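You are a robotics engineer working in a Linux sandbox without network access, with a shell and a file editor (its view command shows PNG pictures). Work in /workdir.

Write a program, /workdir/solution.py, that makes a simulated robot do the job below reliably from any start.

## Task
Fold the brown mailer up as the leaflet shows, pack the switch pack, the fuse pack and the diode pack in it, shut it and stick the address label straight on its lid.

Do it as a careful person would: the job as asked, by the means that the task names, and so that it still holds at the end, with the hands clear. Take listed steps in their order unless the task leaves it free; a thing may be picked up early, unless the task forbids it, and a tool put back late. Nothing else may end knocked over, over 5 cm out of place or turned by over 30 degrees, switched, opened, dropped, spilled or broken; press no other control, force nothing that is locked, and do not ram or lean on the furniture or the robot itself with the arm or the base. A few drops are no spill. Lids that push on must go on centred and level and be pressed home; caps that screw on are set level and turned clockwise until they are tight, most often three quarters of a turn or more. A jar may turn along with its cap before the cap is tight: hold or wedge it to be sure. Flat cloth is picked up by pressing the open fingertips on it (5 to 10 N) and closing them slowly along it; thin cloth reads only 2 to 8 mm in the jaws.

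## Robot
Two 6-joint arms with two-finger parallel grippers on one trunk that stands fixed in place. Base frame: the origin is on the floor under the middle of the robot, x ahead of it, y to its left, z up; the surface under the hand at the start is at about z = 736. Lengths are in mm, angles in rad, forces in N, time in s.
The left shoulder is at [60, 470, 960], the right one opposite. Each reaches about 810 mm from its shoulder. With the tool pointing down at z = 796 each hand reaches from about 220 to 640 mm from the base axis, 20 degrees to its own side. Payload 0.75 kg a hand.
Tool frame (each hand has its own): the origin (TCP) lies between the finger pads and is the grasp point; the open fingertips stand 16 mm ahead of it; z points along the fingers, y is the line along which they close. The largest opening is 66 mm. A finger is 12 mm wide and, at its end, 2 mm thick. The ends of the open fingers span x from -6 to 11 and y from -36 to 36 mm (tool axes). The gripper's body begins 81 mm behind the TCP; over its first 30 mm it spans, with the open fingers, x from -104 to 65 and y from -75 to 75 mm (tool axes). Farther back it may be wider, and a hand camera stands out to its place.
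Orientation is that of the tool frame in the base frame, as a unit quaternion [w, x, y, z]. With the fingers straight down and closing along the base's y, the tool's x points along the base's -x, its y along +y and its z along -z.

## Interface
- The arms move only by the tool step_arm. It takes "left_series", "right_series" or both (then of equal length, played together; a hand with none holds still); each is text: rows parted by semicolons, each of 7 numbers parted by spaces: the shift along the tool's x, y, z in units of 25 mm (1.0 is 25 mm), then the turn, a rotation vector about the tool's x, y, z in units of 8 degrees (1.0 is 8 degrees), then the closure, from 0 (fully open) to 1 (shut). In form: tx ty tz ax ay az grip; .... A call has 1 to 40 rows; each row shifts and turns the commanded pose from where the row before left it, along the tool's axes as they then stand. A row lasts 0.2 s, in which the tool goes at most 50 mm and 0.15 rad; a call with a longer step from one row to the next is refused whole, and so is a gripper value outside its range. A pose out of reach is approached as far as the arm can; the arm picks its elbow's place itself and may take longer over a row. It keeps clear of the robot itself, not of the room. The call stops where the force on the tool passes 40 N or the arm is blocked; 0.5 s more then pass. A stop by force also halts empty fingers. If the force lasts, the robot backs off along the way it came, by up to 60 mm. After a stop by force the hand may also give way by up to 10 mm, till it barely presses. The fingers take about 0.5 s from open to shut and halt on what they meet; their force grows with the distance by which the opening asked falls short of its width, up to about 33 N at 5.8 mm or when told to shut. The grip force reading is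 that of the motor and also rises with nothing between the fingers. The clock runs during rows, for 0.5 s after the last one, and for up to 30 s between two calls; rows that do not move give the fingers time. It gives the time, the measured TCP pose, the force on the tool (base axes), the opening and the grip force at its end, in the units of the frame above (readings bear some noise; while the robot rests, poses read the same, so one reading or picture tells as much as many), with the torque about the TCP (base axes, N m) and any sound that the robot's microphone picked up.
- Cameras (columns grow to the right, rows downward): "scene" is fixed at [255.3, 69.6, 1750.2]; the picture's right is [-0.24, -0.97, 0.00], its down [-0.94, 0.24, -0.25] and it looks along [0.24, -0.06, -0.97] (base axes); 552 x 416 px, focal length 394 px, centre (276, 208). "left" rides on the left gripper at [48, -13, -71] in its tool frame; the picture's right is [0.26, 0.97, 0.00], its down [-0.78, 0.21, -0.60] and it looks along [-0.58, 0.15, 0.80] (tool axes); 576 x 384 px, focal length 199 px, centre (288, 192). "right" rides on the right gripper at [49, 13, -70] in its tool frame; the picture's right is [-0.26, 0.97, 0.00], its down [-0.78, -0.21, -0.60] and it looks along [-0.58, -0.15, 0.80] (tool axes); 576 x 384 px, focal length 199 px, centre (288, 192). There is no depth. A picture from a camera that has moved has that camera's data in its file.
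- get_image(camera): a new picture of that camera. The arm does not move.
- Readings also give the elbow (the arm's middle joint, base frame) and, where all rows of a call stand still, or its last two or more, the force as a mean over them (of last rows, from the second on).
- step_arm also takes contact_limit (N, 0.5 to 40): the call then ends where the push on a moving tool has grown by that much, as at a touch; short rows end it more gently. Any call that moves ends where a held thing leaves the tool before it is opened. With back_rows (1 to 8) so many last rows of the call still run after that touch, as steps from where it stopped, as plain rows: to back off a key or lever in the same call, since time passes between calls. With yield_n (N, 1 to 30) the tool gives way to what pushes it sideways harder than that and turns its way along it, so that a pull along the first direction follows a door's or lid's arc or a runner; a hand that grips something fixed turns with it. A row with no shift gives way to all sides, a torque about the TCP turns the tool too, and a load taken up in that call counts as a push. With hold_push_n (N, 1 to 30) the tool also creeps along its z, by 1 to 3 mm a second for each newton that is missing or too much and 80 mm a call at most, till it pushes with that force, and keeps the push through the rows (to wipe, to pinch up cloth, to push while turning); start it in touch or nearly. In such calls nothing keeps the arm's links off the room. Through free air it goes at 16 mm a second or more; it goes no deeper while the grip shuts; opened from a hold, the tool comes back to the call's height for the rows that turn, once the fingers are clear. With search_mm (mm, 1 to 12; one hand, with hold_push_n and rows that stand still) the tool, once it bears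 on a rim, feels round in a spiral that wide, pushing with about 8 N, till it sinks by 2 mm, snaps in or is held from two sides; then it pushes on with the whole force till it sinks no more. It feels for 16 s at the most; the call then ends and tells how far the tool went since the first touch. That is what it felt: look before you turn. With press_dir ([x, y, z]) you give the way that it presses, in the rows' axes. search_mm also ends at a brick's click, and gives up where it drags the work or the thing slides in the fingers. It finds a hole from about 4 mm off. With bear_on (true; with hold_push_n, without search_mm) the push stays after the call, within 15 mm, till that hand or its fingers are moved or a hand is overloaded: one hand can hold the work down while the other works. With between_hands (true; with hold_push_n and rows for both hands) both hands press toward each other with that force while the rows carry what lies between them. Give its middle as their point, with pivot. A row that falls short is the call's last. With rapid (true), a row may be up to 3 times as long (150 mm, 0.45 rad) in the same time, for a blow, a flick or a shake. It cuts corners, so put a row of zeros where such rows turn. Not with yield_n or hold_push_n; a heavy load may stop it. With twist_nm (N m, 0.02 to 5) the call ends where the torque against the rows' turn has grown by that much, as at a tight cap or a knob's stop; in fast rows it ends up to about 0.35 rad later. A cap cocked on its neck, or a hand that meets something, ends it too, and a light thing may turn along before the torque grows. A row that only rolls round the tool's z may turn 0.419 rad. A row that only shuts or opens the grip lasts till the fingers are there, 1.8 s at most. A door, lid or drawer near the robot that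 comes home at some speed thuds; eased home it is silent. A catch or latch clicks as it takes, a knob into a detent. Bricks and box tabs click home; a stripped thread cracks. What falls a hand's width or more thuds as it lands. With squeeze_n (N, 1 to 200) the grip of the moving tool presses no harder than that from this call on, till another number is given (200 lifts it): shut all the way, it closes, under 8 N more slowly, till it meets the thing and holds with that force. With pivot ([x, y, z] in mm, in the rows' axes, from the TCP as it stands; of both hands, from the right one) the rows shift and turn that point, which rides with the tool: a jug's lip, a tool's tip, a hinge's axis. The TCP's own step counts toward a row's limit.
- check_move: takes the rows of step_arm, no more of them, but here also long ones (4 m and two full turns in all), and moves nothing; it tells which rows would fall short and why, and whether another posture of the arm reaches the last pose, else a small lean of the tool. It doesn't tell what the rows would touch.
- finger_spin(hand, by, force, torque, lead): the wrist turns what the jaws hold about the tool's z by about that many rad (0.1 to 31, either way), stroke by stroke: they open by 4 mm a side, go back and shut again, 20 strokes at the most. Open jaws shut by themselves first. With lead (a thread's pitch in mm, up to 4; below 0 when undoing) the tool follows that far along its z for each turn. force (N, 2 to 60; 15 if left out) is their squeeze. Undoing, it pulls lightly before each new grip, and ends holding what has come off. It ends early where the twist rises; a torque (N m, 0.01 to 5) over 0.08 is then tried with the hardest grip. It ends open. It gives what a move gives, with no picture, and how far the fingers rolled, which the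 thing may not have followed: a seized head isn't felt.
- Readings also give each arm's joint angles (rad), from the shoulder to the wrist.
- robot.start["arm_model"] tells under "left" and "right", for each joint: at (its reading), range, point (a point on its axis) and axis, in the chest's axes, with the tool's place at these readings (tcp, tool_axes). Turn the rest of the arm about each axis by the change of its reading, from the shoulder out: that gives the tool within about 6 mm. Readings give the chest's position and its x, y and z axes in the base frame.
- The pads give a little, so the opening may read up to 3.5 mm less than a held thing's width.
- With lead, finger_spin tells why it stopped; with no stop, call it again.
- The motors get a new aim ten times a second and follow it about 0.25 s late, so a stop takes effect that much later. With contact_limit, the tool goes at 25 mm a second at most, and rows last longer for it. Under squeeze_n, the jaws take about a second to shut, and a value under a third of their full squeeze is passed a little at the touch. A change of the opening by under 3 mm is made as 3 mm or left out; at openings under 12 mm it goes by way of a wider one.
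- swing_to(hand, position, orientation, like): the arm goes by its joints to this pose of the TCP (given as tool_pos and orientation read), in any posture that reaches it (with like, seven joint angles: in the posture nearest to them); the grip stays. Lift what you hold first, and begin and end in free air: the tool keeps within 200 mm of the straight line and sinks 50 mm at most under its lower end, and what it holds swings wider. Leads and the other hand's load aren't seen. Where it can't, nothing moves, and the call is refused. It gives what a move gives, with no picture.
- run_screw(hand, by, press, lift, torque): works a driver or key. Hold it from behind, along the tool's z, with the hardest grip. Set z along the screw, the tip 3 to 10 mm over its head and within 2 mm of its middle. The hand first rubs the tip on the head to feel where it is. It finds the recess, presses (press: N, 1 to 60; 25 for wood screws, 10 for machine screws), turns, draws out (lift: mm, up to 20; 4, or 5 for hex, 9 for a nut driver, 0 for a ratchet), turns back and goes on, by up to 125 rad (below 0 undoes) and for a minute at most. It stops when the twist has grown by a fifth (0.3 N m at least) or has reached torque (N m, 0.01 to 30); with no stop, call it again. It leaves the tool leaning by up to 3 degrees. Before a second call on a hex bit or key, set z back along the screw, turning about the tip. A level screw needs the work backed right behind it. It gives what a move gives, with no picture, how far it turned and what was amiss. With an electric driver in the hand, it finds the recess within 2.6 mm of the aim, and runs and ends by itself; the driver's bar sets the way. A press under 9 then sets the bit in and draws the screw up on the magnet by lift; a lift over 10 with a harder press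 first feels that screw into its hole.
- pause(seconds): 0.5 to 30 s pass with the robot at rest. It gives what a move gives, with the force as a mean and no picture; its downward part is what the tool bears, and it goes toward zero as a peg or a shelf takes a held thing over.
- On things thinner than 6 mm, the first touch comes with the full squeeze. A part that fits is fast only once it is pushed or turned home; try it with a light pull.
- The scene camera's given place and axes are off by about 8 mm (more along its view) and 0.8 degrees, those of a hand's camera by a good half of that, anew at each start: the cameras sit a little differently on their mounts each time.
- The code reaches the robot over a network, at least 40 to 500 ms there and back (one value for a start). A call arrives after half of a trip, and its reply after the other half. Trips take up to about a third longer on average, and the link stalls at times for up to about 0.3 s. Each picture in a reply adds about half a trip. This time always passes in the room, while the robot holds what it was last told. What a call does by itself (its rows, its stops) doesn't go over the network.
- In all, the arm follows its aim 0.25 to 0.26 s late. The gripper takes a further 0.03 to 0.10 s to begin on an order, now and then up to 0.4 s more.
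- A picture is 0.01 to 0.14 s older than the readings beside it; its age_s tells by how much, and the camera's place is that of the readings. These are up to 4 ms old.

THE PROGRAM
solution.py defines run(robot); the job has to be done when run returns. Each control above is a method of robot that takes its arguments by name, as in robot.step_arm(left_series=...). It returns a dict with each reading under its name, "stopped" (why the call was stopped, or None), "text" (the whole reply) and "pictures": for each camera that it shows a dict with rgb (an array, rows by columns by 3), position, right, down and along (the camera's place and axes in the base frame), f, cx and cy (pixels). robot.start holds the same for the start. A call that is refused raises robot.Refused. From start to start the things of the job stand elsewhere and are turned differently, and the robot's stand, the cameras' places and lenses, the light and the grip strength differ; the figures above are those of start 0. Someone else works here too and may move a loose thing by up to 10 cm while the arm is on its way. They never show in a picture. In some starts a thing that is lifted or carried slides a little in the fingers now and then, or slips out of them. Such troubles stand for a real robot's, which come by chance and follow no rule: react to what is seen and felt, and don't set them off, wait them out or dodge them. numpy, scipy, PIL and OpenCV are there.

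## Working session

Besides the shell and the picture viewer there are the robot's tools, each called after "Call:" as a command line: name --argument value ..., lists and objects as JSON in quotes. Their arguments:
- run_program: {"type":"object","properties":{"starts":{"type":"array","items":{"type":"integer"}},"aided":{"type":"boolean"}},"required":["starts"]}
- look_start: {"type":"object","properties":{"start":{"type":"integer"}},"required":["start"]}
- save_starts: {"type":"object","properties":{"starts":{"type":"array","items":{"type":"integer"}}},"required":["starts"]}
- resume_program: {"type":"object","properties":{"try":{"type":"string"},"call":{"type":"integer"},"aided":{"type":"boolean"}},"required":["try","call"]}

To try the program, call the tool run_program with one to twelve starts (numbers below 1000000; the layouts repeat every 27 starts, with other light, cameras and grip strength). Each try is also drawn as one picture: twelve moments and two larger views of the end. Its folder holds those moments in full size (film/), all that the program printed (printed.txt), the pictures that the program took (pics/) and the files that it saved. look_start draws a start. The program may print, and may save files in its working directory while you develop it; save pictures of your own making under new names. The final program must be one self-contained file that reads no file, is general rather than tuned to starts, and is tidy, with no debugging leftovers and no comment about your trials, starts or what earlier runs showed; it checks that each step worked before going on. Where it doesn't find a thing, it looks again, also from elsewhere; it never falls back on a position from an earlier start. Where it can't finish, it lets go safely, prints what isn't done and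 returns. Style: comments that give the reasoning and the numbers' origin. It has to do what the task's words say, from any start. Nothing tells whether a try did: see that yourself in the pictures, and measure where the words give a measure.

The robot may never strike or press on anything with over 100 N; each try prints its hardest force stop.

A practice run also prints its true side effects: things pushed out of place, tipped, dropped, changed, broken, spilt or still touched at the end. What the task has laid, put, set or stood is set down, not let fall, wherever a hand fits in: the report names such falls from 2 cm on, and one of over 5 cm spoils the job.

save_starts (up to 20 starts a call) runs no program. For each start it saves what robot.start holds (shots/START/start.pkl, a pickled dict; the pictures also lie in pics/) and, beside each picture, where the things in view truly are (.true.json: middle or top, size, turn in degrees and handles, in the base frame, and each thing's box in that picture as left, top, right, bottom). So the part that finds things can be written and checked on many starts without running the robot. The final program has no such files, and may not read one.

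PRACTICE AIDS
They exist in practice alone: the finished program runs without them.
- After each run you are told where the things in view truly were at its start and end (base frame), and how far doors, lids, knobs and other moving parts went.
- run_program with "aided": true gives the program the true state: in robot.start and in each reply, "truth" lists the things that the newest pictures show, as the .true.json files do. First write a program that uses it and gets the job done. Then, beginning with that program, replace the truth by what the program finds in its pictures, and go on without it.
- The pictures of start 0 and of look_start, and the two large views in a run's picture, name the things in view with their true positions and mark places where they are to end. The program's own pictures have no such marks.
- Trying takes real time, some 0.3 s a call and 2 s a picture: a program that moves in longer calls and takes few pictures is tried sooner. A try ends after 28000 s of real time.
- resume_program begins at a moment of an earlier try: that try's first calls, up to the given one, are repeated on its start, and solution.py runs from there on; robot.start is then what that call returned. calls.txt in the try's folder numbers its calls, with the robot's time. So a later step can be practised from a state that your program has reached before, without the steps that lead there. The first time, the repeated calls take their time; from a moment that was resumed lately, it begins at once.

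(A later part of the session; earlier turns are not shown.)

Call:
run_program --starts '[1,2,4,7,9,3,5,19]' --aided true

```text
start 1: the program crashed; ended at 1623 s after 783 calls; force stops 1, the hardest at 46 N; side effects: none; picture: runs/103_start1/film.png
truly, at the start (base frame, mm): brown mailer middle [408.0, -194.0, 744.0], turned -116.0 degrees; switch pack middle [297.0, 167.0, 751.0], turned -8.0 degrees; brown mailer inside top [412.0, -196.0, 746.0], turned -116.0 degrees; fuse pack middle [301.0, -8.0, 751.0], turned -22.0 degrees; diode pack middle [427.0, 106.0, 751.0], turned -116.0 degrees; address label middle [508.0, 169.0, 818.0], turned -57.0 degrees; brown mailer left front ear middle [379.0, -66.0, 744.0], turned to -0.0 degrees (shut 90.0, open 0.0); brown mailer front wall middle [334.0, -158.0, 744.0], turned to 0.0 degrees (shut 90.0, open 0.0); brown mailer right front ear middle [291.0, -251.0, 744.0], turned to -0.0 degrees (shut 90.0, open 0.0); brown mailer left inner wall middle [488.0, -28.0, 744.0], turned to -0.0 degrees (shut 90.0, open 0.0); label feeder middle [558.0, 202.0, 780.0], turned -57.0 degrees; brown mailer left wall top middle [473.0, -59.0, 744.0], turned to -0.0 degrees (shut 90.0, open 0.0); brown mailer right outer wall middle [359.0, -298.0, 744.0], turned to -0.0 degrees (shut 90.0, open 0.0); brown mailer left outer wall middle [458.0, -90.0, 744.0], turned to -0.0 degrees (shut 90.0, open 0.0); brown mailer right wall top middle [344.0, -329.0, 744.0], turned to -0.0 degrees (shut 90.0, open 0.0); brown mailer right inner wall middle [329.0, -360.0, 744.0], turned to -0.0 degrees (shut 90.0, open 0.0)
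truly, at the end (base frame, mm): address label middle [391.0, -166.0, 807.0], turned -135.0 degrees; thumb screw middle [512.0, -589.0, 801.0], turned -82.0 degrees; brown mailer right wall top middle [347.0, -210.0, 808.0], turned to 81.6 degrees (shut 90.0, open 0.0); brown mailer right outer wall middle [345.0, -212.0, 776.0], turned to 89.6 degrees (shut 90.0, open 0.0); brown mailer right lid wing middle [354.0, -205.0, 782.0], turned to 89.9 degrees (shut 90.0, open 0.0); brown mailer right inner wall middle [350.0, -207.0, 778.0], turned to 97.7 degrees (shut 90.0, open 0.0); case cover middle [539.0, -688.0, 802.0], turned -82.0 degrees; grip clip middle [582.0, -646.0, 786.0], turned -82.0 degrees; brown mailer lid middle [402.0, -152.0, 805.0], turned to 91.5 degrees (shut 90.0, open 0.0); brown mailer back wall middle [439.0, -186.0, 776.0], turned to 91.2 degrees (shut 90.0, open 0.0); thumb screw middle [530.0, -730.0, 801.0], turned -82.0 degrees; torch body middle [539.0, -688.0, 780.0], turned -82.0 degrees; brown mailer tuck flap middle [367.0, -118.0, 775.0], turned to 88.1 degrees (shut 90.0, open 0.0); label feeder middle [558.0, 202.0, 780.0], turned -57.0 degrees; brown mailer front wall middle [364.0, -116.0, 776.0], turned to 89.2 degrees (shut 90.0, open 0.0)
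truly, parts that move: brown mailer left front ear turns from 90 (shut) to 0 (open) degrees: -0 at the start, -2.3 to 145.1 on the way, 89.4 at the end; brown mailer front wall turns from 90 (shut) to 0 (open) degrees: 0 at the start, -0.3 to 136.4 on the way, 89.2 at the end; brown mailer right front ear turns from 90 (shut) to 0 (open) degrees: -0 at the start, -2.3 to 147.1 on the way, 89.5 at the end; brown mailer left inner wall turns from 90 (shut) to 0 (open) degrees: -0 at the start, -2.9 to 99.8 on the way, 95.1 at the end; brown mailer left wall top turns from 90 (shut) to 0 (open) degrees: -0 at the start, -0.1 to 84.2 on the way, 84.2 at the end; brown mailer right outer wall turns from 90 (shut) to 0 (open) degrees: -0 at the start, -0 to 90.4 on the way, 89.6 at the end; brown mailer left outer wall turns from 90 (shut) to 0 (open) degrees: -0 at the start, -11.4 to 90.4 on the way, 89.6 at the end; brown mailer right wall top turns from 90 (shut) to 0 (open) degrees: -0 at the start, -0.1 to 135.7 on the way, 81.6 at the end
The mailer is packed, shut and labelled.
test

start 2: the program crashed; ended at 1395 s after 688 calls; force stops 0; side effects: none; picture: runs/103_start2/film.png
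truly, at the start (base frame, mm): brown mailer middle [334.0, -116.0, 747.0], turned -86.0 degrees; switch pack middle [418.0, 158.0, 754.0], turned 167.0 degrees; brown mailer inside top [338.0, -116.0, 749.0], turned -86.0 degrees; fuse pack middle [510.0, 154.0, 754.0], turned 154.0 degrees; diode pack middle [340.0, 193.0, 754.0], turned -176.0 degrees; address label middle [586.0, 145.0, 821.0], turned -88.0 degrees; brown mailer back wall middle [417.0, -110.0, 747.0], turned to -0.0 degrees (shut 90.0, open 0.0); brown mailer front wall middle [251.0, -123.0, 747.0], turned to 0.0 degrees (shut 90.0, open 0.0); brown mailer left outer wall middle [325.0, -2.0, 747.0], turned to -0.0 degrees (shut 90.0, open 0.0); brown mailer left back ear middle [407.0, -8.0, 747.0], turned to 0.0 degrees (shut 90.0, open 0.0); brown mailer left front ear middle [244.0, -21.0, 747.0], turned to -0.0 degrees (shut 90.0, open 0.0); brown mailer left wall top middle [322.0, 33.0, 747.0], turned to -0.0 degrees (shut 90.0, open 0.0); brown mailer right outer wall middle [343.0, -231.0, 747.0], turned to -0.0 degrees (shut 90.0, open 0.0); brown mailer right back ear middle [423.0, -212.0, 747.0], turned to 0.0 degrees (shut 90.0, open 0.0); brown mailer right front ear middle [260.0, -225.0, 747.0], turned to -0.0 degrees (shut 90.0, open 0.0); brown mailer lid middle [498.0, -104.0, 747.0], turned to -0.0 degrees (shut 90.0, open 0.0)
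truly, at the end (base frame, mm): address label middle [438.0, 117.0, 810.0], turned -46.0 degrees; thumb screw middle [322.0, -543.0, 804.0], turned -104.0 degrees; case cover middle [312.0, -645.0, 805.0], turned -104.0 degrees; grip clip middle [367.0, -622.0, 789.0], turned -104.0 degrees; thumb screw middle [288.0, -681.0, 804.0], turned -104.0 degrees; torch body middle [312.0, -645.0, 783.0], turned -104.0 degrees; brown mailer left wall top middle [376.0, 188.0, 811.0], turned to 82.0 degrees (shut 90.0, open 0.0); brown mailer left outer wall middle [373.0, 191.0, 779.0], turned to 89.6 degrees (shut 90.0, open 0.0); brown mailer left lid wing middle [382.0, 183.0, 785.0], turned to 89.5 degrees (shut 90.0, open 0.0); brown mailer left inner wall middle [378.0, 185.0, 781.0], turned to 97.3 degrees (shut 90.0, open 0.0); leaflet middle [591.0, -720.0, 879.0], turned -104.0 degrees; brown mailer lid middle [427.0, 127.0, 808.0], turned to 91.5 degrees (shut 90.0, open 0.0); brown mailer back wall middle [466.0, 159.0, 779.0], turned to 91.2 degrees (shut 90.0, open 0.0)
truly, parts that move: brown mailer back wall turns from 90 (shut) to 0 (open) degrees: -0 at the start, -0 to 137.8 on the way, 91.2 at the end; brown mailer front wall turns from 90 (shut) to 0 (open) degrees: 0 at the start, -0.3 to 136.5 on the way, 89.2 at the end; brown mailer left outer wall turns from 90 (shut) to 0 (open) degrees: -0 at the start, -12.2 to 90.4 on the way, 89.6 at the end; brown mailer left back ear turns from 90 (shut) to 0 (open) degrees: 0 at the start, -1 to 141.5 on the way, 89.5 at the end; brown mailer left front ear turns from 90 (shut) to 0 (open) degrees: -0 at the start, -2.5 to 125 on the way, 89.4 at the end; brown mailer left wall top turns from 90 (shut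) to 0 (open) degrees: -0 at the start, -0 to 82.2 on the way, 82 at the end; brown mailer right outer wall turns from 90 (shut) to 0 (open) degrees: -0 at the start, -0 to 90.4 on the way, 89.6 at the end; brown mailer right back ear turns from 90 (shut) to 0 (open) degrees: 0 at the start, -4.5 to 140.7 on the way, 89.4 at the end
The mailer is packed, shut and labelled.
test

start 4: the program crashed; ended at 1841 s after 852 calls; force stops 0; side effects: none; picture: runs/103_start4/film.png
truly, at the start (base frame, mm): brown mailer middle [550.0, -93.0, 747.0], turned -41.0 degrees; switch pack middle [308.0, 115.0, 753.0], turned 121.0 degrees; brown mailer inside top [552.0, -90.0, 748.0], turned -41.0 degrees; fuse pack middle [647.0, 206.0, 753.0], turned -130.0 degrees; diode pack middle [406.0, 197.0, 753.0], turned -25.0 degrees; address label middle [521.0, 258.0, 821.0], turned -44.0 degrees; brown mailer left front ear middle [419.0, -88.0, 747.0], turned to -0.0 degrees (shut 90.0, open 0.0); brown mailer left wall top middle [436.0, 5.0, 747.0], turned to -0.0 degrees (shut 90.0, open 0.0); brown mailer left inner wall middle [410.0, 27.0, 747.0], turned to -0.0 degrees (shut 90.0, open 0.0); brown mailer left outer wall middle [462.0, -18.0, 747.0], turned to -0.0 degrees (shut 90.0, open 0.0); brown mailer front wall middle [496.0, -155.0, 747.0], turned to 0.0 degrees (shut 90.0, open 0.0); label feeder middle [563.0, 301.0, 783.0], turned -44.0 degrees; brown mailer left back ear middle [525.0, 36.0, 747.0], turned to 0.0 degrees (shut 90.0, open 0.0); brown mailer right front ear middle [574.0, -221.0, 747.0], turned to -0.0 degrees (shut 90.0, open 0.0); brown mailer back wall middle [604.0, -30.0, 747.0], turned to -0.0 degrees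 (shut 90.0, open 0.0); brown mailer left lid wing middle [584.0, 94.0, 747.0], turned to 0.0 degrees (shut 90.0, open 0.0)
truly, at the end (base frame, mm): address label middle [473.0, 39.0, 809.0], turned -58.0 degrees; label feeder middle [563.0, 301.0, 783.0], turned -44.0 degrees; brown mailer left wall top middle [423.0, 122.0, 810.0], turned to 83.7 degrees (shut 90.0, open 0.0); brown mailer left outer wall middle [421.0, 125.0, 779.0], turned to 89.6 degrees (shut 90.0, open 0.0); brown mailer left inner wall middle [425.0, 119.0, 780.0], turned to 95.6 degrees (shut 90.0, open 0.0)
truly, parts that move: brown mailer left front ear turns from 90 (shut) to 0 (open) degrees: -0 at the start, -1.4 to 129.6 on the way, 89.4 at the end; brown mailer left wall top turns from 90 (shut) to 0 (open) degrees: -0 at the start, -0.1 to 84.2 on the way, 83.7 at the end; brown mailer left inner wall turns from 90 (shut) to 0 (open) degrees: -0 at the start, -0 to 96.3 on the way, 95.6 at the end; brown mailer left outer wall turns from 90 (shut) to 0 (open) degrees: -0 at the start, -0 to 90.4 on the way, 89.6 at the end; brown mailer front wall turns from 90 (shut) to 0 (open) degrees: 0 at the start, -0.1 to 135.5 on the way, 89.2 at the end; brown mailer left back ear turns from 90 (shut) to 0 (open) degrees: 0 at the start, -0.9 to 144.2 on the way, 89.5 at the end; brown mailer right front ear turns from 90 (shut) to 0 (open) degrees: -0 at the start, -1.4 to 146.8 on the way, 89.4 at the end; brown mailer back wall turns from 90 (shut) to 0 (open) degrees: -0 at the start, -0 to 139.3 on the way, 91.2 at the end
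The mailer is packed, shut and labelled.
test

start 7: the program crashed; ended at 1558 s after 672 calls; force stops 0; side effects: none; picture: runs/103_start7/film.png
truly, at the start (base frame, mm): brown mailer middle [351.0, -141.0, 742.0], turned -96.0 degrees; switch pack middle [277.0, 38.0, 749.0], turned -58.0 degrees; brown mailer inside top [355.0, -141.0, 744.0], turned -96.0 degrees; fuse pack middle [323.0, 204.0, 749.0], turned -1.0 degrees; diode pack middle [436.0, 105.0, 749.0], turned -26.0 degrees; address label middle [576.0, 47.0, 816.0], turned -91.0 degrees; brown mailer right outer wall middle [339.0, -255.0, 742.0], turned to -0.0 degrees (shut 90.0, open 0.0); brown mailer right back ear middle [422.0, -252.0, 742.0], turned to 0.0 degrees (shut 90.0, open 0.0); brown mailer right wall top middle [336.0, -290.0, 742.0], turned to -0.0 degrees (shut 90.0, open 0.0); brown mailer back wall middle [434.0, -150.0, 742.0], turned to -0.0 degrees (shut 90.0, open 0.0); brown mailer right front ear middle [259.0, -234.0, 742.0], turned to -0.0 degrees (shut 90.0, open 0.0); brown mailer front wall middle [269.0, -132.0, 742.0], turned to 0.0 degrees (shut 90.0, open 0.0); brown mailer right inner wall middle [332.0, -324.0, 742.0], turned to -0.0 degrees (shut 90.0, open 0.0); brown mailer left inner wall middle [371.0, 42.0, 742.0], turned to -0.0 degrees (shut 90.0, open 0.0); brown mailer right lid wing middle [505.0, -253.0, 742.0], turned to 0.0 degrees (shut 90.0, open 0.0); brown mailer lid middle [515.0, -158.0, 742.0], turned to -0.0 degrees (shut 90.0, open 0.0)
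truly, at the end (base frame, mm): address label middle [425.0, 140.0, 805.0], turned -47.0 degrees; thumb screw middle [417.0, -625.0, 799.0], turned -95.0 degrees; brown mailer left wall top middle [347.0, 206.0, 806.0], turned to 83.7 degrees (shut 90.0, open 0.0); case cover middle [423.0, -728.0, 800.0], turned -95.0 degrees; grip clip middle [474.0, -696.0, 784.0], turned -95.0 degrees; brown mailer left outer wall middle [345.0, 208.0, 774.0], turned to 89.6 degrees (shut 90.0, open 0.0); brown mailer left inner wall middle [350.0, 203.0, 776.0], turned to 95.6 degrees (shut 90.0, open 0.0); thumb screw middle [405.0, -766.0, 799.0], turned -95.0 degrees; torch body middle [423.0, -728.0, 778.0], turned -95.0 degrees; brown mailer back wall middle [441.0, 190.0, 774.0], turned to 91.2 degrees (shut 90.0, open 0.0); brown mailer lid middle [407.0, 152.0, 803.0], turned to 91.5 degrees (shut 90.0, open 0.0); brown mailer tuck flap middle [374.0, 116.0, 773.0], turned to 88.1 degrees (shut 90.0, open 0.0); brown mailer front wall middle [372.0, 114.0, 774.0], turned to 89.2 degrees (shut 90.0, open 0.0)
truly, parts that move: brown mailer right outer wall turns from 90 (shut) to 0 (open) degrees: -0 at the start, -0 to 90.4 on the way, 89.6 at the end; brown mailer right back ear turns from 90 (shut) to 0 (open) degrees: 0 at the start, -1 to 143.7 on the way, 89.4 at the end; brown mailer right wall top turns from 90 (shut) to 0 (open) degrees: -0 at the start, -0.1 to 113.4 on the way, 94.6 at the end; brown mailer back wall turns from 90 (shut) to 0 (open) degrees: -0 at the start, -0 to 140.3 on the way, 91.2 at the end; brown mailer right front ear turns from 90 (shut) to 0 (open) degrees: -0 at the start, -1.9 to 144.5 on the way, 89.5 at the end; brown mailer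 front wall turns from 90 (shut) to 0 (open) degrees: 0 at the start, -0.1 to 136 on the way, 89.2 at the end; brown mailer right inner wall turns from 90 (shut) to 0 (open) degrees: -0 at the start, -4.9 to 95.9 on the way, 84.7 at the end; brown mailer left inner wall turns from 90 (shut) to 0 (open) degrees: -0 at the start, -0 to 97.4 on the way, 95.6 at the end
The mailer is packed, shut and labelled.
test

start 9: the program crashed; ended at 568 s after 250 calls; force stops 0; side effects: none; picture: runs/103_start9/film.png
truly, at the start (base frame, mm): brown mailer middle [306.0, -177.0, 746.0], turned 157.0 degrees; switch pack middle [328.0, 151.0, 752.0], turned 160.0 degrees; brown mailer inside top [305.0, -181.0, 747.0], turned 157.0 degrees; fuse pack middle [473.0, 103.0, 752.0], turned -43.0 degrees; diode pack middle [314.0, 56.0, 752.0], turned 131.0 degrees; address label middle [513.0, 63.0, 820.0], turned -107.0 degrees; brown mailer left front ear middle [433.0, -143.0, 746.0], turned to -0.0 degrees (shut 90.0, open 0.0); brown mailer left outer wall middle [412.0, -223.0, 746.0], turned to -0.0 degrees (shut 90.0, open 0.0); brown mailer front wall middle [339.0, -102.0, 746.0], turned to 0.0 degrees (shut 90.0, open 0.0); brown mailer left wall top middle [444.0, -237.0, 746.0], turned to -0.0 degrees (shut 90.0, open 0.0); brown mailer left inner wall middle [475.0, -250.0, 746.0], turned to -0.0 degrees (shut 90.0, open 0.0); brown mailer left back ear middle [368.0, -293.0, 746.0], turned to 0.0 degrees (shut 90.0, open 0.0); brown mailer back wall middle [273.0, -254.0, 746.0], turned to -0.0 degrees (shut 90.0, open 0.0); brown mailer right front ear middle [245.0, -62.0, 746.0], turned to -0.0 degrees (shut 90.0, open 0.0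); brown mailer right outer wall middle [201.0, -132.0, 746.0], turned to -0.0 degrees (shut 90.0, open 0.0); brown mailer left lid wing middle [328.0, -366.0, 746.0], turned to 0.0 degrees (shut 90.0, open 0.0)
truly, at the end (base frame, mm): brown mailer middle [395.0, -215.0, 746.0], turned 43.0 degrees; switch pack middle [328.0, 151.0, 752.0], turned 160.0 degrees; brown mailer inside top [392.0, -212.0, 748.0], turned 43.0 degrees; fuse pack middle [473.0, 103.0, 752.0], turned -43.0 degrees; diode pack middle [314.0, 56.0, 752.0], turned 131.0 degrees; address label middle [513.0, 63.0, 820.0], turned -107.0 degrees; brown mailer tuck flap middle [250.0, -58.0, 846.0], turned to 0.0 degrees (shut 90.0, open 0.0); brown mailer lid middle [295.0, -106.0, 805.0], turned to 0.0 degrees (shut 90.0, open 0.0); brown mailer right lid wing middle [365.0, -42.0, 805.0], turned to 0.9 degrees (shut 90.0, open 0.0); brown mailer left front ear middle [358.0, -326.0, 776.0], turned to -1.3 degrees (shut 90.0, open 0.0); brown mailer front wall middle [433.0, -256.0, 777.0], turned to 81.1 degrees (shut 90.0, open 0.0); brown mailer back wall middle [342.0, -157.0, 763.0], turned to 31.6 degrees (shut 90.0, open 0.0); brown mailer left lid wing middle [225.0, -171.0, 805.0], turned to 0.2 degrees (shut 90.0, open 0.0); brown mailer left outer wall middle [311.0, -293.0, 746.0], turned to 0.0 degrees (shut 90.0, open 0.0); brown mailer left back ear middle [268.0, -228.0, 762.0], turned to 1.1 degrees (shut 90.0, open 0.0); brown mailer right back ear middle [418.0, -89.0, 762.0], turned to 0.7 degrees (shut 90.0, open 0.0)
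truly, parts that move: brown mailer left front ear turns from 90 (shut) to 0 (open) degrees: -0 at the start, -2.5 to -0 on the way, -1.3 at the end; brown mailer left outer wall turns from 90 (shut) to 0 (open) degrees: -0 at the start, -0 to 1.5 on the way, 0 at the end; brown mailer front wall turns from 90 (shut) to 0 (open) degrees: 0 at the start, 0 to 136.5 on the way, 81.1 at the end; brown mailer left wall top turns from 90 (shut) to 0 (open) degrees: -0 at the start, -0.1 to 0.1 on the way, -0.1 at the end; brown mailer left inner wall turns from 90 (shut) to 0 (open) degrees: -0 at the start, -0 to 0.1 on the way, 0 at the end; brown mailer left back ear turns from 90 (shut) to 0 (open) degrees: 0 at the start, 0 to 1.1 on the way, 1.1 at the end; brown mailer back wall turns from 90 (shut) to 0 (open) degrees: -0 at the start, -0 to 37 on the way, 31.6 at the end; brown mailer right front ear turns from 90 (shut) to 0 (open) degrees: -0 at the start, -2.5 to -0 on the way, -1.3 at the end
test

start 3: the program crashed; ended at 509 s after 205 calls; force stops 0; side effects: none; picture: runs/103_start3/film.png
truly, at the start (base frame, mm): brown mailer middle [373.0, -90.0, 737.0], turned 127.0 degrees; switch pack middle [294.0, 248.0, 743.0], turned -71.0 degrees; brown mailer inside top [370.0, -92.0, 738.0], turned 127.0 degrees; fuse pack middle [308.0, 144.0, 743.0], turned -93.0 degrees; diode pack middle [429.0, 169.0, 743.0], turned 143.0 degrees; address label middle [493.0, 155.0, 811.0], turned -92.0 degrees; label feeder middle [553.0, 153.0, 773.0], turned -92.0 degrees; brown mailer right outer wall middle [304.0, 2.0, 737.0], turned to -0.0 degrees (shut 90.0, open 0.0); brown mailer right back ear middle [246.0, -57.0, 737.0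], turned to 0.0 degrees (shut 90.0, open 0.0); brown mailer right wall top middle [283.0, 30.0, 737.0], turned to -0.0 degrees (shut 90.0, open 0.0); brown mailer right inner wall middle [262.0, 57.0, 737.0], turned to -0.0 degrees (shut 90.0, open 0.0); brown mailer back wall middle [307.0, -140.0, 737.0], turned to -0.0 degrees (shut 90.0, open 0.0); brown mailer right front ear middle [376.0, 41.0, 737.0], turned to -0.0 degrees (shut 90.0, open 0.0); brown mailer right lid wing middle [185.0, -113.0, 737.0], turned to 0.0 degrees (shut 90.0, open 0.0); brown mailer front wall middle [439.0, -40.0, 737.0], turned to 0.0 degrees (shut 90.0, open 0.0); brown mailer lid middle [242.0, -189.0, 737.0], turned to -0.0 degrees (shut 90.0, open 0.0)
truly, at the end (base frame, mm): brown mailer middle [396.0, -143.0, 737.0], turned 44.0 degrees; switch pack middle [294.0, 248.0, 743.0], turned -71.0 degrees; brown mailer inside top [393.0, -140.0, 738.0], turned 44.0 degrees; fuse pack middle [308.0, 144.0, 743.0], turned -93.0 degrees; diode pack middle [429.0, 169.0, 743.0], turned 143.0 degrees; address label middle [493.0, 155.0, 811.0], turned -92.0 degrees; brown mailer lid middle [295.0, -37.0, 798.0], turned to 0.2 degrees (shut 90.0, open 0.0); brown mailer tuck flap middle [250.0, 10.0, 840.0], turned to 0.0 degrees (shut 90.0, open 0.0); brown mailer left front ear middle [362.0, -255.0, 767.0], turned to -1.2 degrees (shut 90.0, open 0.0); brown mailer right lid wing middle [363.0, 29.0, 798.0], turned to 0.0 degrees (shut 90.0, open 0.0); brown mailer front wall middle [435.0, -183.0, 768.0], turned to 81.3 degrees (shut 90.0, open 0.0); brown mailer left outer wall middle [313.0, -222.0, 737.0], turned to 0.1 degrees (shut 90.0, open 0.0); brown mailer left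 back ear middle [269.0, -158.0, 753.0], turned to 0.0 degrees (shut 90.0, open 0.0); brown mailer back wall middle [342.0, -86.0, 754.0], turned to 32.7 degrees (shut 90.0, open 0.0); brown mailer left wall top middle [288.0, -247.0, 737.0], turned to -0.1 degrees (shut 90.0, open 0.0); brown mailer left lid wing middle [226.0, -103.0, 798.0], turned to 0.0 degrees (shut 90.0, open 0.0)
truly, parts that move: brown mailer right outer wall turns from 90 (shut) to 0 (open) degrees: -0 at the start, -0 to 1.1 on the way, 0.2 at the end; brown mailer right back ear turns from 90 (shut) to 0 (open) degrees: 0 at the start, -0.1 to 0 on the way, 0 at the end; brown mailer right wall top turns from 90 (shut) to 0 (open) degrees: -0 at the start, -0 to 0.1 on the way, 0.1 at the end; brown mailer right inner wall turns from 90 (shut) to 0 (open) degrees: -0 at the start, -0 to -0 on the way, -0 at the end; brown mailer back wall turns from 90 (shut) to 0 (open) degrees: -0 at the start, -0 to 36.6 on the way, 32.7 at the end; brown mailer right front ear turns from 90 (shut) to 0 (open) degrees: -0 at the start, -2.8 to -0 on the way, -1.2 at the end; brown mailer right lid wing turns from 90 (shut) to 0 (open) degrees: 0 at the start, 0 to 0 on the way, 0 at the end; brown mailer front wall turns from 90 (shut) to 0 (open) degrees: 0 at the start, 0 to 136.8 on the way, 81.3 at the end
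test

start 5: the program crashed; ended at 1446 s after 740 calls; force stops 0; side effects: none; picture: runs/103_start5/film.png
truly, at the start (base frame, mm): brown mailer middle [483.0, -221.0, 749.0], turned -131.0 degrees; switch pack middle [357.0, 49.0, 756.0], turned 148.0 degrees; brown mailer inside top [486.0, -223.0, 751.0], turned -131.0 degrees; fuse pack middle [453.0, 124.0, 756.0], turned 171.0 degrees; diode pack middle [320.0, 213.0, 756.0], turned -158.0 degrees; address label middle [577.0, 152.0, 823.0], turned -78.0 degrees; brown mailer right front ear middle [355.0, -245.0, 749.0], turned to -0.0 degrees (shut 90.0, open 0.0); brown mailer front wall middle [421.0, -167.0, 749.0], turned to 0.0 degrees (shut 90.0, open 0.0); brown mailer right outer wall middle [408.0, -308.0, 749.0], turned to -0.0 degrees (shut 90.0, open 0.0); brown mailer right wall top middle [386.0, -334.0, 749.0], turned to -0.0 degrees (shut 90.0, open 0.0); brown mailer right inner wall middle [364.0, -360.0, 749.0], turned to -0.0 degrees (shut 90.0, open 0.0); brown mailer left front ear middle [488.0, -90.0, 749.0], turned to -0.0 degrees (shut 90.0, open 0.0); brown mailer right back ear middle [478.0, -352.0, 749.0], turned to 0.0 degrees (shut 90.0, open 0.0); brown mailer back wall middle [546.0, -275.0, 749.0], turned to -0.0 degrees (shut 90.0, open 0.0); brown mailer left outer wall middle [558.0, -133.0, 749.0], turned to -0.0 degrees (shut 90.0, open 0.0); brown mailer left wall top middle [581.0, -107.0, 749.0], turned to -0.0 degrees (shut 90.0, open 0.0)
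truly, at the end (base frame, mm): brown mailer middle [400.0, -56.0, 749.0], turned -159.0 degrees; switch pack middle [349.0, 42.0, 768.0], turned 159.0 degrees; brown mailer inside top [401.0, -60.0, 751.0], turned -159.0 degrees; fuse pack middle [453.0, 124.0, 756.0], turned 171.0 degrees; diode pack middle [320.0, 213.0, 756.0], turned -158.0 degrees; address label middle [577.0, 152.0, 823.0], turned -78.0 degrees; brown mailer tuck flap middle [418.0, -104.0, 940.0], turned to 0.0 degrees (shut 90.0, open 0.0); brown mailer lid middle [418.0, -104.0, 862.0], turned to -0.0 degrees (shut 90.0, open 0.0); brown mailer front wall middle [382.0, -8.0, 780.0], turned to 90.2 degrees (shut 90.0, open 0.0); brown mailer left wall top middle [475.0, -28.0, 813.0], turned to 81.9 degrees (shut 90.0, open 0.0); brown mailer right wall top middle [325.0, -84.0, 812.0], turned to 85.8 degrees (shut 90.0, open 0.0); brown mailer left lid wing middle [507.0, -71.0, 862.0], turned to -1.3 degrees (shut 90.0, open 0.0); brown mailer right lid wing middle [329.0, -138.0, 862.0], turned to 0.1 degrees (shut 90.0, open 0.0); brown mailer left inner wall middle [471.0, -29.0, 782.0], turned to 97.4 degrees (shut 90.0, open 0.0); brown mailer left outer wall middle [478.0, -27.0, 781.0], turned to 89.6 degrees (shut 90.0, open 0.0); brown mailer right inner wall middle [328.0, -83.0, 782.0], turned to 93.5 degrees (shut 90.0, open 0.0)
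truly, parts that move: brown mailer right front ear turns from 90 (shut) to 0 (open) degrees: -0 at the start, -2.4 to 123.1 on the way, 89.4 at the end; brown mailer front wall turns from 90 (shut) to 0 (open) degrees: 0 at the start, -0.2 to 136.5 on the way, 90.2 at the end; brown mailer right outer wall turns from 90 (shut) to 0 (open) degrees: -0 at the start, -0 to 90.4 on the way, 89.6 at the end; brown mailer right wall top turns from 90 (shut) to 0 (open) degrees: -0 at the start, -0 to 137.3 on the way, 85.8 at the end; brown mailer right inner wall turns from 90 (shut) to 0 (open) degrees: -0 at the start, -0 to 111.4 on the way, 93.5 at the end; brown mailer left front ear turns from 90 (shut) to 0 (open) degrees: -0 at the start, -2.5 to 118.5 on the way, 89.5 at the end; brown mailer right back ear turns from 90 (shut) to 0 (open) degrees: 0 at the start, -6.7 to 143.2 on the way, 89.4 at the end; brown mailer back wall turns from 90 (shut) to 0 (open) degrees: -0 at the start, -0 to 139.3 on the way, 90 at the end
test

start 19: the program crashed; ended at 653 s after 372 calls; force stops 0; side effects: none; picture: runs/103_start19/film.png
truly, at the start (base frame, mm): brown mailer middle [368.0, -236.0, 746.0], turned -94.0 degrees; switch pack middle [511.0, 98.0, 753.0], turned -33.0 degrees; brown mailer inside top [372.0, -236.0, 748.0], turned -94.0 degrees; fuse pack middle [372.0, 166.0, 753.0], turned -145.0 degrees; diode pack middle [438.0, 32.0, 753.0], turned -7.0 degrees; address label middle [504.0, -7.0, 820.0], turned -110.0 degrees; brown mailer left outer wall middle [377.0, -121.0, 746.0], turned to -0.0 degrees (shut 90.0, open 0.0); brown mailer back wall middle [451.0, -242.0, 746.0], turned to -0.0 degrees (shut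 90.0, open 0.0); brown mailer front wall middle [286.0, -230.0, 746.0], turned to 0.0 degrees (shut 90.0, open 0.0); brown mailer left back ear middle [457.0, -140.0, 746.0], turned to 0.0 degrees (shut 90.0, open 0.0); brown mailer left front ear middle [294.0, -128.0, 746.0], turned to -0.0 degrees (shut 90.0, open 0.0); brown mailer left wall top middle [379.0, -86.0, 746.0], turned to -0.0 degrees (shut 90.0, open 0.0); brown mailer left inner wall middle [382.0, -53.0, 746.0], turned to -0.0 degrees (shut 90.0, open 0.0); brown mailer right outer wall middle [360.0, -351.0, 746.0], turned to -0.0 degrees (shut 90.0, open 0.0); brown mailer right back ear middle [442.0, -344.0, 746.0], turned to 0.0 degrees (shut 90.0, open 0.0); brown mailer lid middle [532.0, -248.0, 746.0], turned to -0.0 degrees (shut 90.0, open 0.0)
truly, at the end (base frame, mm): brown mailer middle [376.0, -275.0, 747.0], turned 45.0 degrees; switch pack middle [511.0, 98.0, 753.0], turned -33.0 degrees; brown mailer inside top [373.0, -273.0, 749.0], turned 45.0 degrees; fuse pack middle [372.0, 166.0, 753.0], turned -145.0 degrees; diode pack middle [438.0, 32.0, 753.0], turned -7.0 degrees; address label middle [504.0, -7.0, 820.0], turned -110.0 degrees; brown mailer right lid wing middle [328.0, -92.0, 746.0], turned to 0.1 degrees (shut 90.0, open 0.0); brown mailer left outer wall middle [294.0, -356.0, 747.0], turned to 0.3 degrees (shut 90.0, open 0.0); brown mailer right back ear middle [391.0, -145.0, 746.0], turned to 0.2 degrees (shut 90.0, open 0.0); brown mailer left back ear middle [246.0, -290.0, 746.0], turned to 0.0 degrees (shut 90.0, open 0.0); brown mailer back wall middle [317.0, -216.0, 746.0], turned to 1.0 degrees (shut 90.0, open 0.0); brown mailer lid middle [260.0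, -159.0, 746.0], turned to 0.1 degrees (shut 90.0, open 0.0); brown mailer left wall top middle [270.0, -381.0, 747.0], turned to -0.1 degrees (shut 90.0, open 0.0); brown mailer left front ear middle [361.0, -405.0, 749.0], turned to -0.0 degrees (shut 90.0, open 0.0); brown mailer front wall middle [434.0, -334.0, 749.0], turned to 0.3 degrees (shut 90.0, open 0.0); brown mailer left inner wall middle [245.0, -405.0, 748.0], turned to 0.1 degrees (shut 90.0, open 0.0)
truly, parts that move: brown mailer left outer wall turns from 90 (shut) to 0 (open) degrees: -0 at the start, -0 to 0.3 on the way, 0.3 at the end; brown mailer back wall turns from 90 (shut) to 0 (open) degrees: -0 at the start, -0 to 1 on the way, 1 at the end; brown mailer front wall turns from 90 (shut) to 0 (open) degrees: 0 at the start, 0 to 0.3 on the way, 0.3 at the end; brown mailer left back ear turns from 90 (shut) to 0 (open) degrees: 0 at the start, 0 to 0 on the way, 0 at the end; brown mailer left front ear turns from 90 (shut) to 0 (open) degrees: -0 at the start, -0 to -0 on the way, -0 at the end; brown mailer left wall top turns from 90 (shut) to 0 (open) degrees: -0 at the start, -0.1 to -0 on the way, -0.1 at the end; brown mailer left inner wall turns from 90 (shut) to 0 (open) degrees: -0 at the start, -0 to 0.1 on the way, 0.1 at the end; brown mailer right outer wall turns from 90 (shut) to 0 (open) degrees: -0 at the start, -0 to 0.1 on the way, 0 at the end
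test
```

```bash
cd /workdir; for s in 1 2 4 7; do echo "== $s"; ./j.sh 103_start$s/ 2>/dev/null | grep -e ERR -e SETB -e STOP -e pack -e label -e press -e DONE -e sight -e recover -e 'lay' | cut -c1-150; done; for s in 9 3 19; do N=40 ./j.sh 103_start$s | head -9; done; N=70 W=150 ./j.sh 103_start5 | head -30
```

```text
== 1
== 2
== 4
== 7
== 103_start9
51 112s fit_arms 21 sightings
51 tip blank up D D D D D @159 > F16 B35 tip35
180 front wall > 
180 301s SETBACK the mailer does not get to where it can be worked on.
187 front wall > 
187 347s SETBACK the mailer does not get to where it can be worked on.
194 front wall @197 > F81 tip0
208 back wall > 
== 103_start3
52 tip blank up D D D @116 > F19 B34 tip34
135 front wall > 
135 246s SETBACK the mailer does not get to where it can be worked on.
142 front wall > 
142 292s SETBACK the mailer does not get to where it can be worked on.
149 front wall @152 > F81 tip0
163 back wall > 
163 383s SETBACK there is no place on the table where the arms can do this.
== 103_start19
51 109s fit_arms 20 sightings
51 tip blank up D D D D D D D d D D D D D D > 
307 458s SETBACK the mailer does not get to where it can be worked on.
314 tip blank up @318 > 
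339 532s SETBACK it has not worked.
344 tip blank up > 
344 546s SETBACK there is no place on the table where the arms can do this.
351 tip blank up > 
== 103_start5
53 tip blank up d D D D D D D @210 > B36 tip36
229 front wall @232 > F81 tip0
244 back wall t @258 > B81
278 R back ear t @292 > B75 RBe85
311 crease R wall top t @326 > Rt51
344 R front ear @348 > RFe80
368 set R side up @372 > Ro38 Rt71
417 719s STOP row 23 (left hand): the held thing left
391 roll R side in t @404 ERR411[B+12] ERR427[RBe+23 RFe+30] > B82 Ro51 Rt58 Ri54
427 738s SETBACK it has not worked.
434 roll R side in @438 ERR457[RBe-96 Ri-18] > RFe88 Ro86 Rt66 Ri62
464 roll R side in @468 > Rt78 Ri101
486 press R side home @489 click493 ERR499[RBe-71] > F88 B88 Rt86 Ri94
499 L back ear @503 > LBe86
521 crease L wall top @525 > Lt52
545 L front ear ERR549[ d5/-4] @549 > LFe88
566 roll L side in @570 click583 ERR590[LFe+9] > Lo90 Lt82 Li97
590 switch pack t
602 1119s SETBACK the switch pack is not where it was.
609 switch pack
627 1186s SETBACK the switch pack is not in sight.
634 switch pack
652 1249s SETBACK the switch pack is not in sight.
659 switch pack
679 1311s SETBACK the switch pack is not in sight.
686 switch pack
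704 1360s SETBACK the switch pack is not in sight.
711 switch pack
733 1432s SETBACK the switch pack is not in sight.
```

```bash
cd /workdir; for s in 1 2 4 7; do echo "== $s"; grep -v -e SAVED -e ' look ' runs/103_start$s/log.txt | grep -e ERR -e SETB -e STOP -e pack -e label -e press -e DONE -e recover -e 'lay' | cut -d' ' -f4- | cut -c1-110; done; python3 dev/moved.py 103_start5 | cut -c1-300; grep -e ' tow ' -e ' engage' runs/103_start5/log.txt | tail -2; python3 - <<'E'
import glob,numpy as np
from PIL import Image
T=[]
for s in (9,3,19,5):
    f=sorted(glob.glob(f'runs/103_start{s}/pics/*scene.png'))[-1]; T.append(np.array(Image.open(f).convert('RGB')))
Image.fromarray(np.vstack([np.hstack(T[:2]),np.hstack(T[2:])])).save('v/s.png')
E
```

```text
== 1
362 roll R side in t @378 ERR385[B+12] click389 ERR394[RFe-9] > F88 B84 RBe89 Ro90 Rt81 Ri98
row 27 (right hand): the force on the t
474 roll L side in ERR478[Li+21] @478 > Lo82 Li6
a move was cut short 
ERR499[Lo-44 Li+17 d33/1]
538 switch pack t pick555l @558 seen[-29, 3]/89 [-25,2,11]/89/0
565 fuse pack t pick588r @591 seen[-4, 3]/-90 [0,4,11]/90/0
597 diode pack t
the diode pack is not where it was.
616 diode pack seen[14, -175]/50 [13,-181,8]/49/0
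618 diode pack pick625l @628 seen[34, 1]/-89 [38,0,11]/-89/0
there is no place on the table where the arms can do this.
747 label pick754l seen[17, -1]/-4 [20,-3,64]/-2/3 @774
1893s real
== 2
294 roll R side in t t @317 ERR323[B+15] click327 ERR334[RBe+8 RFe+11] > F88 B87 RBe89 Ro90 Rt83 Ri96
row 26 (right hand): the held thing lef
405 roll L side in ERR409[Li+20] @409 > Lo45 Lt30
it has not worked.
439 roll L side in t @452 click463 ERR470[LBe+18] > Lo90 Lt82 Li97
470 switch pack pick477l @480 seen[-28, 3]/90 [-28,0,11]/-90/0
485 fuse pack lift485 pick492l pick503l @506 seen[-4, 5]/90 [-3,2,11]/89/0
511 diode pack t pick527l @530 seen[34, 4]/-89 [34,1,11]/-89/0
637 press lid home @640 > lid92 tuck88
649 label pick657l seen[14, 0]/-2 [19,5,64]/-1/3 ERR677[ d1/-6] @680
1691s real
== 4
the mailer does not get to where it can be worked on.
the mailer does not get to where it can be worked on.
the mailer does not get to where it can be worked on.
the mailer does not get to where it can be worked on.
371 roll R side in t t t @404 ERR410[B+15] click414 ERR421[RFe+11] > F88 B89 RBe89 Ro90 Rt82 Ri98
519 roll L side in t t @544 click559 ERR566[LBe+8 LFe+11] > LFe89 Lo90 Lt84 Li96
566 switch pack t pick585l @588 seen[-27, 3]/90 [-24,5,11]/89/0
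593 fuse pack t draw604 t pick635l @638 seen[-2, 4]/90 [0,6,11]/89/0
644 diode pack
the diode pack is not in the hand.
659 diode pack pick667l @671 seen[33, 2]/-90 [35,4,11]/90/0
809 label pick816l seen[24, 0]/-0 [21,-5,65]/-1/3 @843
2305s real
== 7
a move was cut short 
351 roll R side in t @365 ERR371[B+13] click375 ERR382[RBe+18] > F88 B85 Ro90 Rt86 Ri94
403 crease L wall top @407 ERR423[Li-18] > Lt52
445 roll L side in @449 click461 ERR468[Li-10] > LFe89 Lo90 Lt84 Li96
468 switch pack t pick486r @489 seen[-28, 5]/90 [-29,7,12]/-90/0
495 fuse pack t pick512l @515 seen[-3, 2]/-90 [-4,5,12]/-89/0
521 diode pack pick529l @532 seen[35, 3]/-90 [35,6,12]/90/0
639 label pick646r seen[23, 5]/-0 [17,2,65]/0/3 @664
1774s real
103_start5 132-133 switch [2,5,0,9] drag; 582-583 switch [-7,-6,6,0] FOLD; 583-584 switch [-4,-6,6,1] FOLD
570 1041s engage R@[-146,16,0] az-156 el0 r90 f0 L@[35,-94,2] az-65 el0 r90 f0
598 1108s tow R@[-55,-94,2] az-65 el0 r90 f0(400.0,-60.0)/-160.0
```

View /workdir/v/s.png

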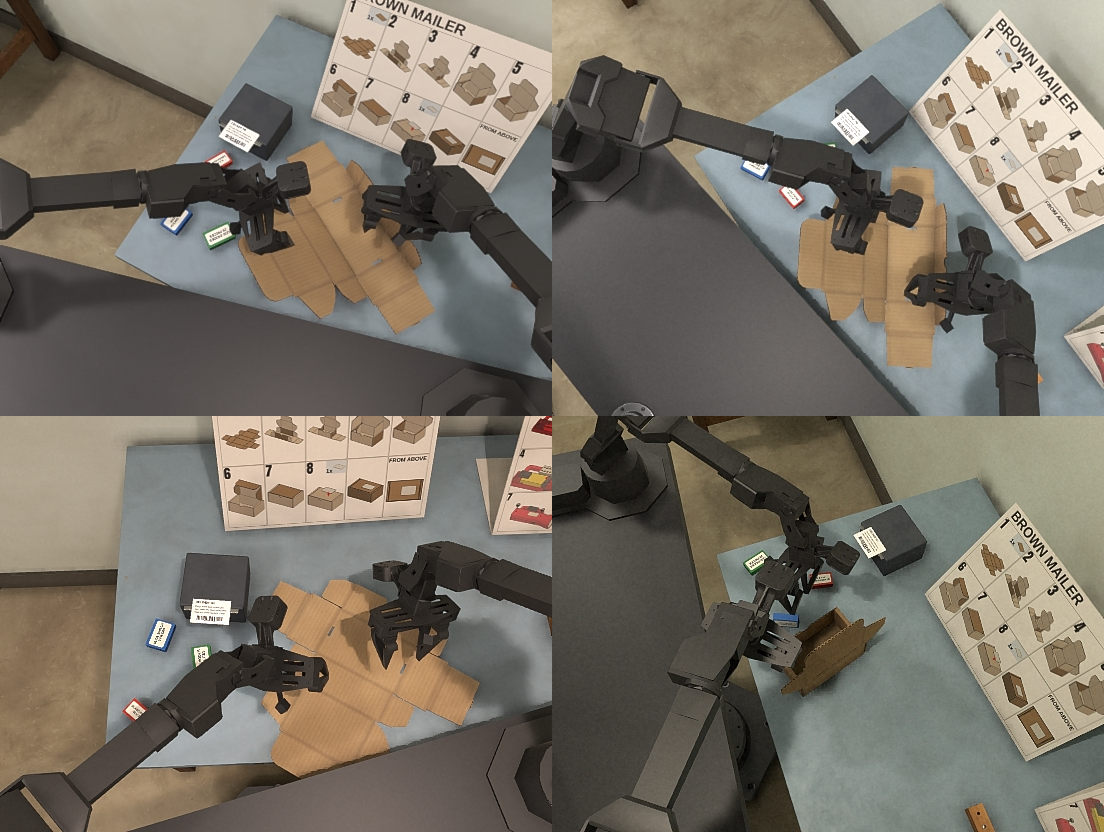

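```bash
cd /workdir; cat > dev/t13.py <<'E'
exec(''.join(open('/workdir/dev/t_pick.py').read().split("if __name__")[0]))
from lp import entries
b=bench('103_start5/state_570'); E=entries('103_start5'); p=np.array([357,49,763.]); print(ps(b.mailer.pose),ps(b.things['switch pack']),apply(inverse(b.mailer.pose),p).round())
for n in range(579,587):
    e=E[n]; o=[]
    if 'left_tool_pos' not in e: continue
    for a in b.rig.arms:
        a.reply=e; B=a.balls(a.joints(),e[a.name+'_gripper_width']); d=norm(B[:,:3]-p)-B[:,3]; o.append((int(d.min()),int(d.argmin())))
    m=e['true'][0]; print(n,o,m['centre'],m['yaw'],m['tilt'],[(t['centre'],t.get('tilt')) for t in e.get('truth',[]) if t['name']=='switch pack'])
for f in('103_start9/state_180','103_start9/state_208','103_start3/state_163'):
    b=bench(f); st=Stations(b.room,b.rig.arms,b.mailer); P=b.mailer.pose[None]; s=b.steps_left()[0]
    print(f,ps(P[0]),astr(b.mailer.angles),'crowd',b.room.crowding(b.mailer,P),'hold',hold_strain(b.room,b.rig.arms,b.shape,P),'open',np.isfinite(st.effort).sum(),s.name,cast_task(b.room,b.rig.arms,s.task(b.shape),P[0])[0])
    rim=apply(b.mailer.frames[EDGE_PANEL],EDGE_POINT); print({l:int(b.room.clearance(np.c_[rim,0*rim[:,0]],[l])) for l in b.room.layers}, sorted(set(yaw_of(st.poses[np.isfinite(st.effort)]).round().astype(int).tolist())))
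E
python3 dev/t13.py
```

```text
(306.7,-66.8)/94.8 (360.0,51.0)/150.0 [111. -60.  15.]
579 [(89, 8), (312, 2)] [310.0, -61.0, 777.0] 96.0 1 [([360.0, 54.0, 756.0], 0)]
580 [(89, 8), (302, 2)] [310.0, -61.0, 777.0] 96.0 1 [([360.0, 54.0, 756.0], 0)]
581 [(87, 4), (225, 2)] [311.0, -44.0, 769.0] 95.0 13 [([360.0, 54.0, 756.0], 0)]
582 [(73, 14), (226, 2)] [317.0, -45.0, 757.0] 92.0 6 [([360.0, 54.0, 756.0], 1)]
583 [(79, 12), (134, 29)] [312.0, -60.0, 757.0] 96.0 4 [([353.0, 48.0, 762.0], 22)]
584 [(69, 16), (195, 14)] [305.0, -63.0, 751.0] 96.0 2 [([349.0, 42.0, 768.0], 90)]
585 [(97, 0), (195, 14)] [306.0, -63.0, 749.0] 96.0 0 [([349.0, 42.0, 768.0], 90)]
586 [(211, 0), (195, 14)] [306.0, -63.0, 749.0] 96.0 0 [([349.0, 42.0, 768.0], 90)]
103_start9/state_180 (397.9,-216.9)/41.9 tip36 F14 B35 crowd [0.1] hold (array([0.]), array([0.])) open 1376 fold the front wall inf
{'things': 62, 'large things': 60, 'leaflets': 60, 'feeder': 34, 'label': 64, 'plate': 0, 'turrets': 120, 'all packs': 30, 'packs': 30} [30, 40, 50, 60, 70, 80, 90, 100, 110, 120, 130, 140, 150, 160, 170]
103_start9/state_208 (396.7,-214.0)/42.5 F80 B31 tuck2 RBe2 Ro2 Rw2 LFe-2 Lo2 Lw2 crowd [0.7] hold (array([0.]), array([0.])) open 1455 fold the back wall inf
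{'things': 49, 'large things': 49, 'leaflets': 49, 'feeder': 30, 'label': 60, 'plate': 8, 'turrets': 121, 'all packs': 76, 'packs': 76} [-170, -160, -150, -140, -130, -120, -110, -100, -90, -80, -70, -60, -50, -40, -30, -20, -10, 0, 10, 20, 30, 40, 50, 60, 70, 80, 90, 100, 110, 120, 130, 140, 150, 160, 170, 180]
103_start3/state_163 (397.1,-140.8)/43.7 F79 B35 lid-2 tuck2 Ro2 LBe2 LFe-2 Lo2 crowd [0.7] hold (array([0.]), array([0.])) open 1403 fold the back wall inf
{'things': 44, 'large things': 44, 'leaflets': 44, 'feeder': 56, 'label': 84, 'plate': 8, 'turrets': 171, 'all packs': 90, 'packs': 90} [-170, -160, -150, -140, -130, -120, -110, -100, -90, -80, -70, -60, -50, -40, -30, -20, -10, 0, 10, 20, 30, 40, 50, 60, 70, 80, 90, 100, 110, 120, 130, 140, 150, 160, 170, 180]
```

```bash
cd /workdir; sed -n '/^def handles/,$p' src/55_strokes.py; cat > dev/t13.py <<'E'
exec(''.join(open('/workdir/dev/t_pick.py').read().split("if __name__")[0]))
print([(B,l,len(fold_back_wall(Mailer().bent({'front wall':80,'back wall':B,'lid':l})).strokes[0].ways.cost)) for B,l in((26,0),(28,0),(31,0),(33,0),(35,0),(35,-2.5),(38,0),(42,0))])
b=bench('103_start9/state_180'); s=b.steps_left()[0]; t=s.task(b.shape); print([round(float(b.room.crowding(k.shape,b.mailer.pose[None])[0]),2) for k in t.strokes[0].keys[2::3]])
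st=Stations(b.room,b.rig.arms,b.mailer); g=st.best_for([t],b.random); tr=st.track(g); print([ps(p) for p in tr],b.hold_for(tr)[0],[len(h.ways.cost) for h in handles(b.shape)])
f=S.Handler.slide
def sl(b,tr): print([ps(p) for p in tr[:3]],len(tr),b.hold_for(tr)[0] is not None); raise SystemExit
S.Handler.slide=sl; b.fold(s,b.steps_left()[1:])
E
python3 dev/t13.py
```

```text
def handles(shape):
    """The pinches by which the mailer can be towed."""
    grips = {'front wall': spots_on('front wall', 42, (-55, -28, 28, 55), MID)}
    for side in SIDES:
        if shape.locked(side):
            grips[f'{side} outer wall'] = spots_on(f'{side} outer wall', 45, (-25, 0, 25), 4.8)
        elif shape.slope(f'{side} outer wall') < 10:
            grips[f'{side} inner wall'] = spots_on(f'{side} inner wall', 42, (-28, 0, 28), MID)
    # Friction in its hinge leaves the front wall the more upright, the more it was held so.
    upright = {'front wall': 88} if shape.angles['front wall'] > 60 else {}
    return [pinching(shape, name, spots, upright=upright) for name, spots in grips.items() if shape.slope(name) > 16]
[(26, 0, 0), (28, 0, 4), (31, 0, 28), (33, 0, 108), (35, 0, 228), (35, -2.5, 60), (38, 0, 560), (42, 0, 1060)]
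[0.05, 1.2, 0.56, 0.56, 0.56, 0.56]
['(397.9,-216.9)/41.9', '(400.0,-220.0)/40.0'] None [50]
['(397.9,-216.9)/41.9', '(400.0,-220.0)/40.0'] 2 False
```

```bash
cd /workdir; sed -n '/^def raising/,/^def scooping/p' src/55_strokes.py | head -22; grep -e ' drag ' -A1 runs/103_start19/log.txt | grep -v '^--' | awk '{printf "%s ", ($3=="drag"?"| "$4:$6)}' | sed 's/\.[0-9]//g'; echo; cat > dev/t13.py <<'E'
exec(''.join(open('/workdir/dev/t_pick.py').read().split("if __name__")[0]))
for f in ('103_start19/state_51','15'):
  b=bench(f); st=Stations(b.room,b.rig.arms,b.mailer); sh=b.shape; P=st.poses[st.crowding<1]; Y=np.round(yaw_of(P)%360/10).astype(int)%36//2; H=lambda m:' '.join(f'{v:3d}' for v in np.bincount(Y[m],minlength=18))
  print(f,ps(b.mailer.pose)); print('free',H(Y>=0)); print('open',H(np.isfinite(st.effort[st.crowding<1])))
  for s in b.steps_left()[:3]:
    t=s.task(sh); sh=sh.bent(s.outcome); A=np.array([[way_costs(b.room,a,k.thinned(60),P).min(1) for k in t.strokes] for a in b.rig.arms]); c=(A[:,0]+A[::-1,1:].sum(1)).min(0)
    print('arms',H(c<99)); print('room',H((c<99)&has_room(b.room,t,P)))
E
python3 dev/t13.py
```

```text
def raising(shape, name, along, goal, lift, shove, then=()):
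    """Raise a flap that lies flat to the goal, at one of these places along its cut edge, which takes the force lift.
    If further goals are given, the finger lets go, slips under the flap and carries it on to them.

    No finger gets under card on a table.  But a steep finger that stands on the table and presses its pad
    against the cut edge carries it up by friction.  The blank yields to that push, and the arm falls back
    by some mm now and then; so the finger goes on shoving the blank toward the other hand while it rises."""
    outward, axis = PANELS[name].outward, hinge_axis(name)

    def keys_for(shape, ways):
        def key(bent, out, up=0.0, pitch=ways.follow, overlap=0.0, push=NO_PUSH, **more):
            frame = np.eye(4) if bent is shape else bent.frame[name]
            point = apply(frame, ways.spot - overlap * outward) + out * outward + up * Z
            return Key(touching(turn(axis, pitch) @ ways.axes, ways.finger, OPEN, point, -Z), OPEN, bent, (name,),
                       push=rotate(frame, push), **more)

        press, shapes = -shove * outward, on_the_way(shape, [goal], 13)[1:]
        near = key(shape, 5, 6)
        keys = [backed_off(near, 20, 15), near, key(shape, 3.5, push=-4 * Z, speed=12, wait=0.2),
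                key(shape, 0, push=press / 4 - 3 * Z, speed=8), key(shape, -2, push=press - 2 * Z, speed=4, wait=0.4)]
        keys += [key(bent, -2 - 8 * k / len(shapes), push=press + lift * Z, speed=25) for k, bent in enumerate(shapes, 1)]
        keys.append(key(shapes[-1], 10, 5))
| (320,-280)/-70 (324,-274)/-74 | (260,-260)/-70 (266,-265)/-69 | (260,-260)/-50 (259,-262)/-51 | (280,-280)/-30 (274,-280)/-32 | (320,-280)/-10 (312,-285)/-10 | (360,-260)/10 (344,-279)/-7 | (360,-260)/10 (367,-260)/3 | (320,-220)/3 (325,-228)/3 | (320,-240)/30 (306,-220)/14 | (380,-280)/50 (308,-242)/26 | (380,-280)/50 (300,-262)/35 | (380,-280)/50 (328,-280)/47 | (380,-280)/50 (358,-279)/44 | (380,-280)/50 (377,-279)/47 
103_start19/state_51 (361.6,-236.3)/-94.1
free 206 231 233 232 277 297 284 252 204 141 101  97 146 180 128  89 103 152
open 206 229 227 231 277 297 284 252 204 141 101  97 146 180 128  89 103 152
arms  74  76  10   1   0   0   5  29  13   0   0   0   0   0   0   0   0  17
room   0   0   2   1   0   0   0   0   0   0   0   0   0   0   0   0   0   0
arms 202 217 205 102  85  76 105 101  81 115  84  49  14   0   7  29  92 145
room   3  32  23   0   0   0   3  13   4   8  12  10  14   0   7  20  11   1
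arms  22   5   0   0   0   0  16  10   0   0   5  33  20   0   0   1   1  14
room   1   0   0   0   0   0  16  10   0   0   0   0   0   0   0   0   0   0
15 (416.0,-266.0)/-137.0
free 136 166 229 250 273 295 296 311 273 248 207 185 170 187 191 148 137 127
open   0  88 228 250 271 294 295 311 273 248 204 182 170 187 189 146 128  60
arms   5  17   2   0   0   0   0   0   0   0   0   0   0   0   0   0   0   2
room   0   0   0   0   0   0   0   0   0   0   0   0   0   0   0   0   0   0
arms 136 166 212 169 109 101 149 160 185 235 206 162  84  45  55  95 137 127
room  43  59  70  12   2   0   9  47  50  50  54  73  81  45  55  70  48  40
arms   0   2   0   0   0   0   8  18   0   0   0  12  17   5   0   1   9   7
room   0   0   0   0   0   0   8  18   0   0   0   2   7   0   0   0   0   2
```

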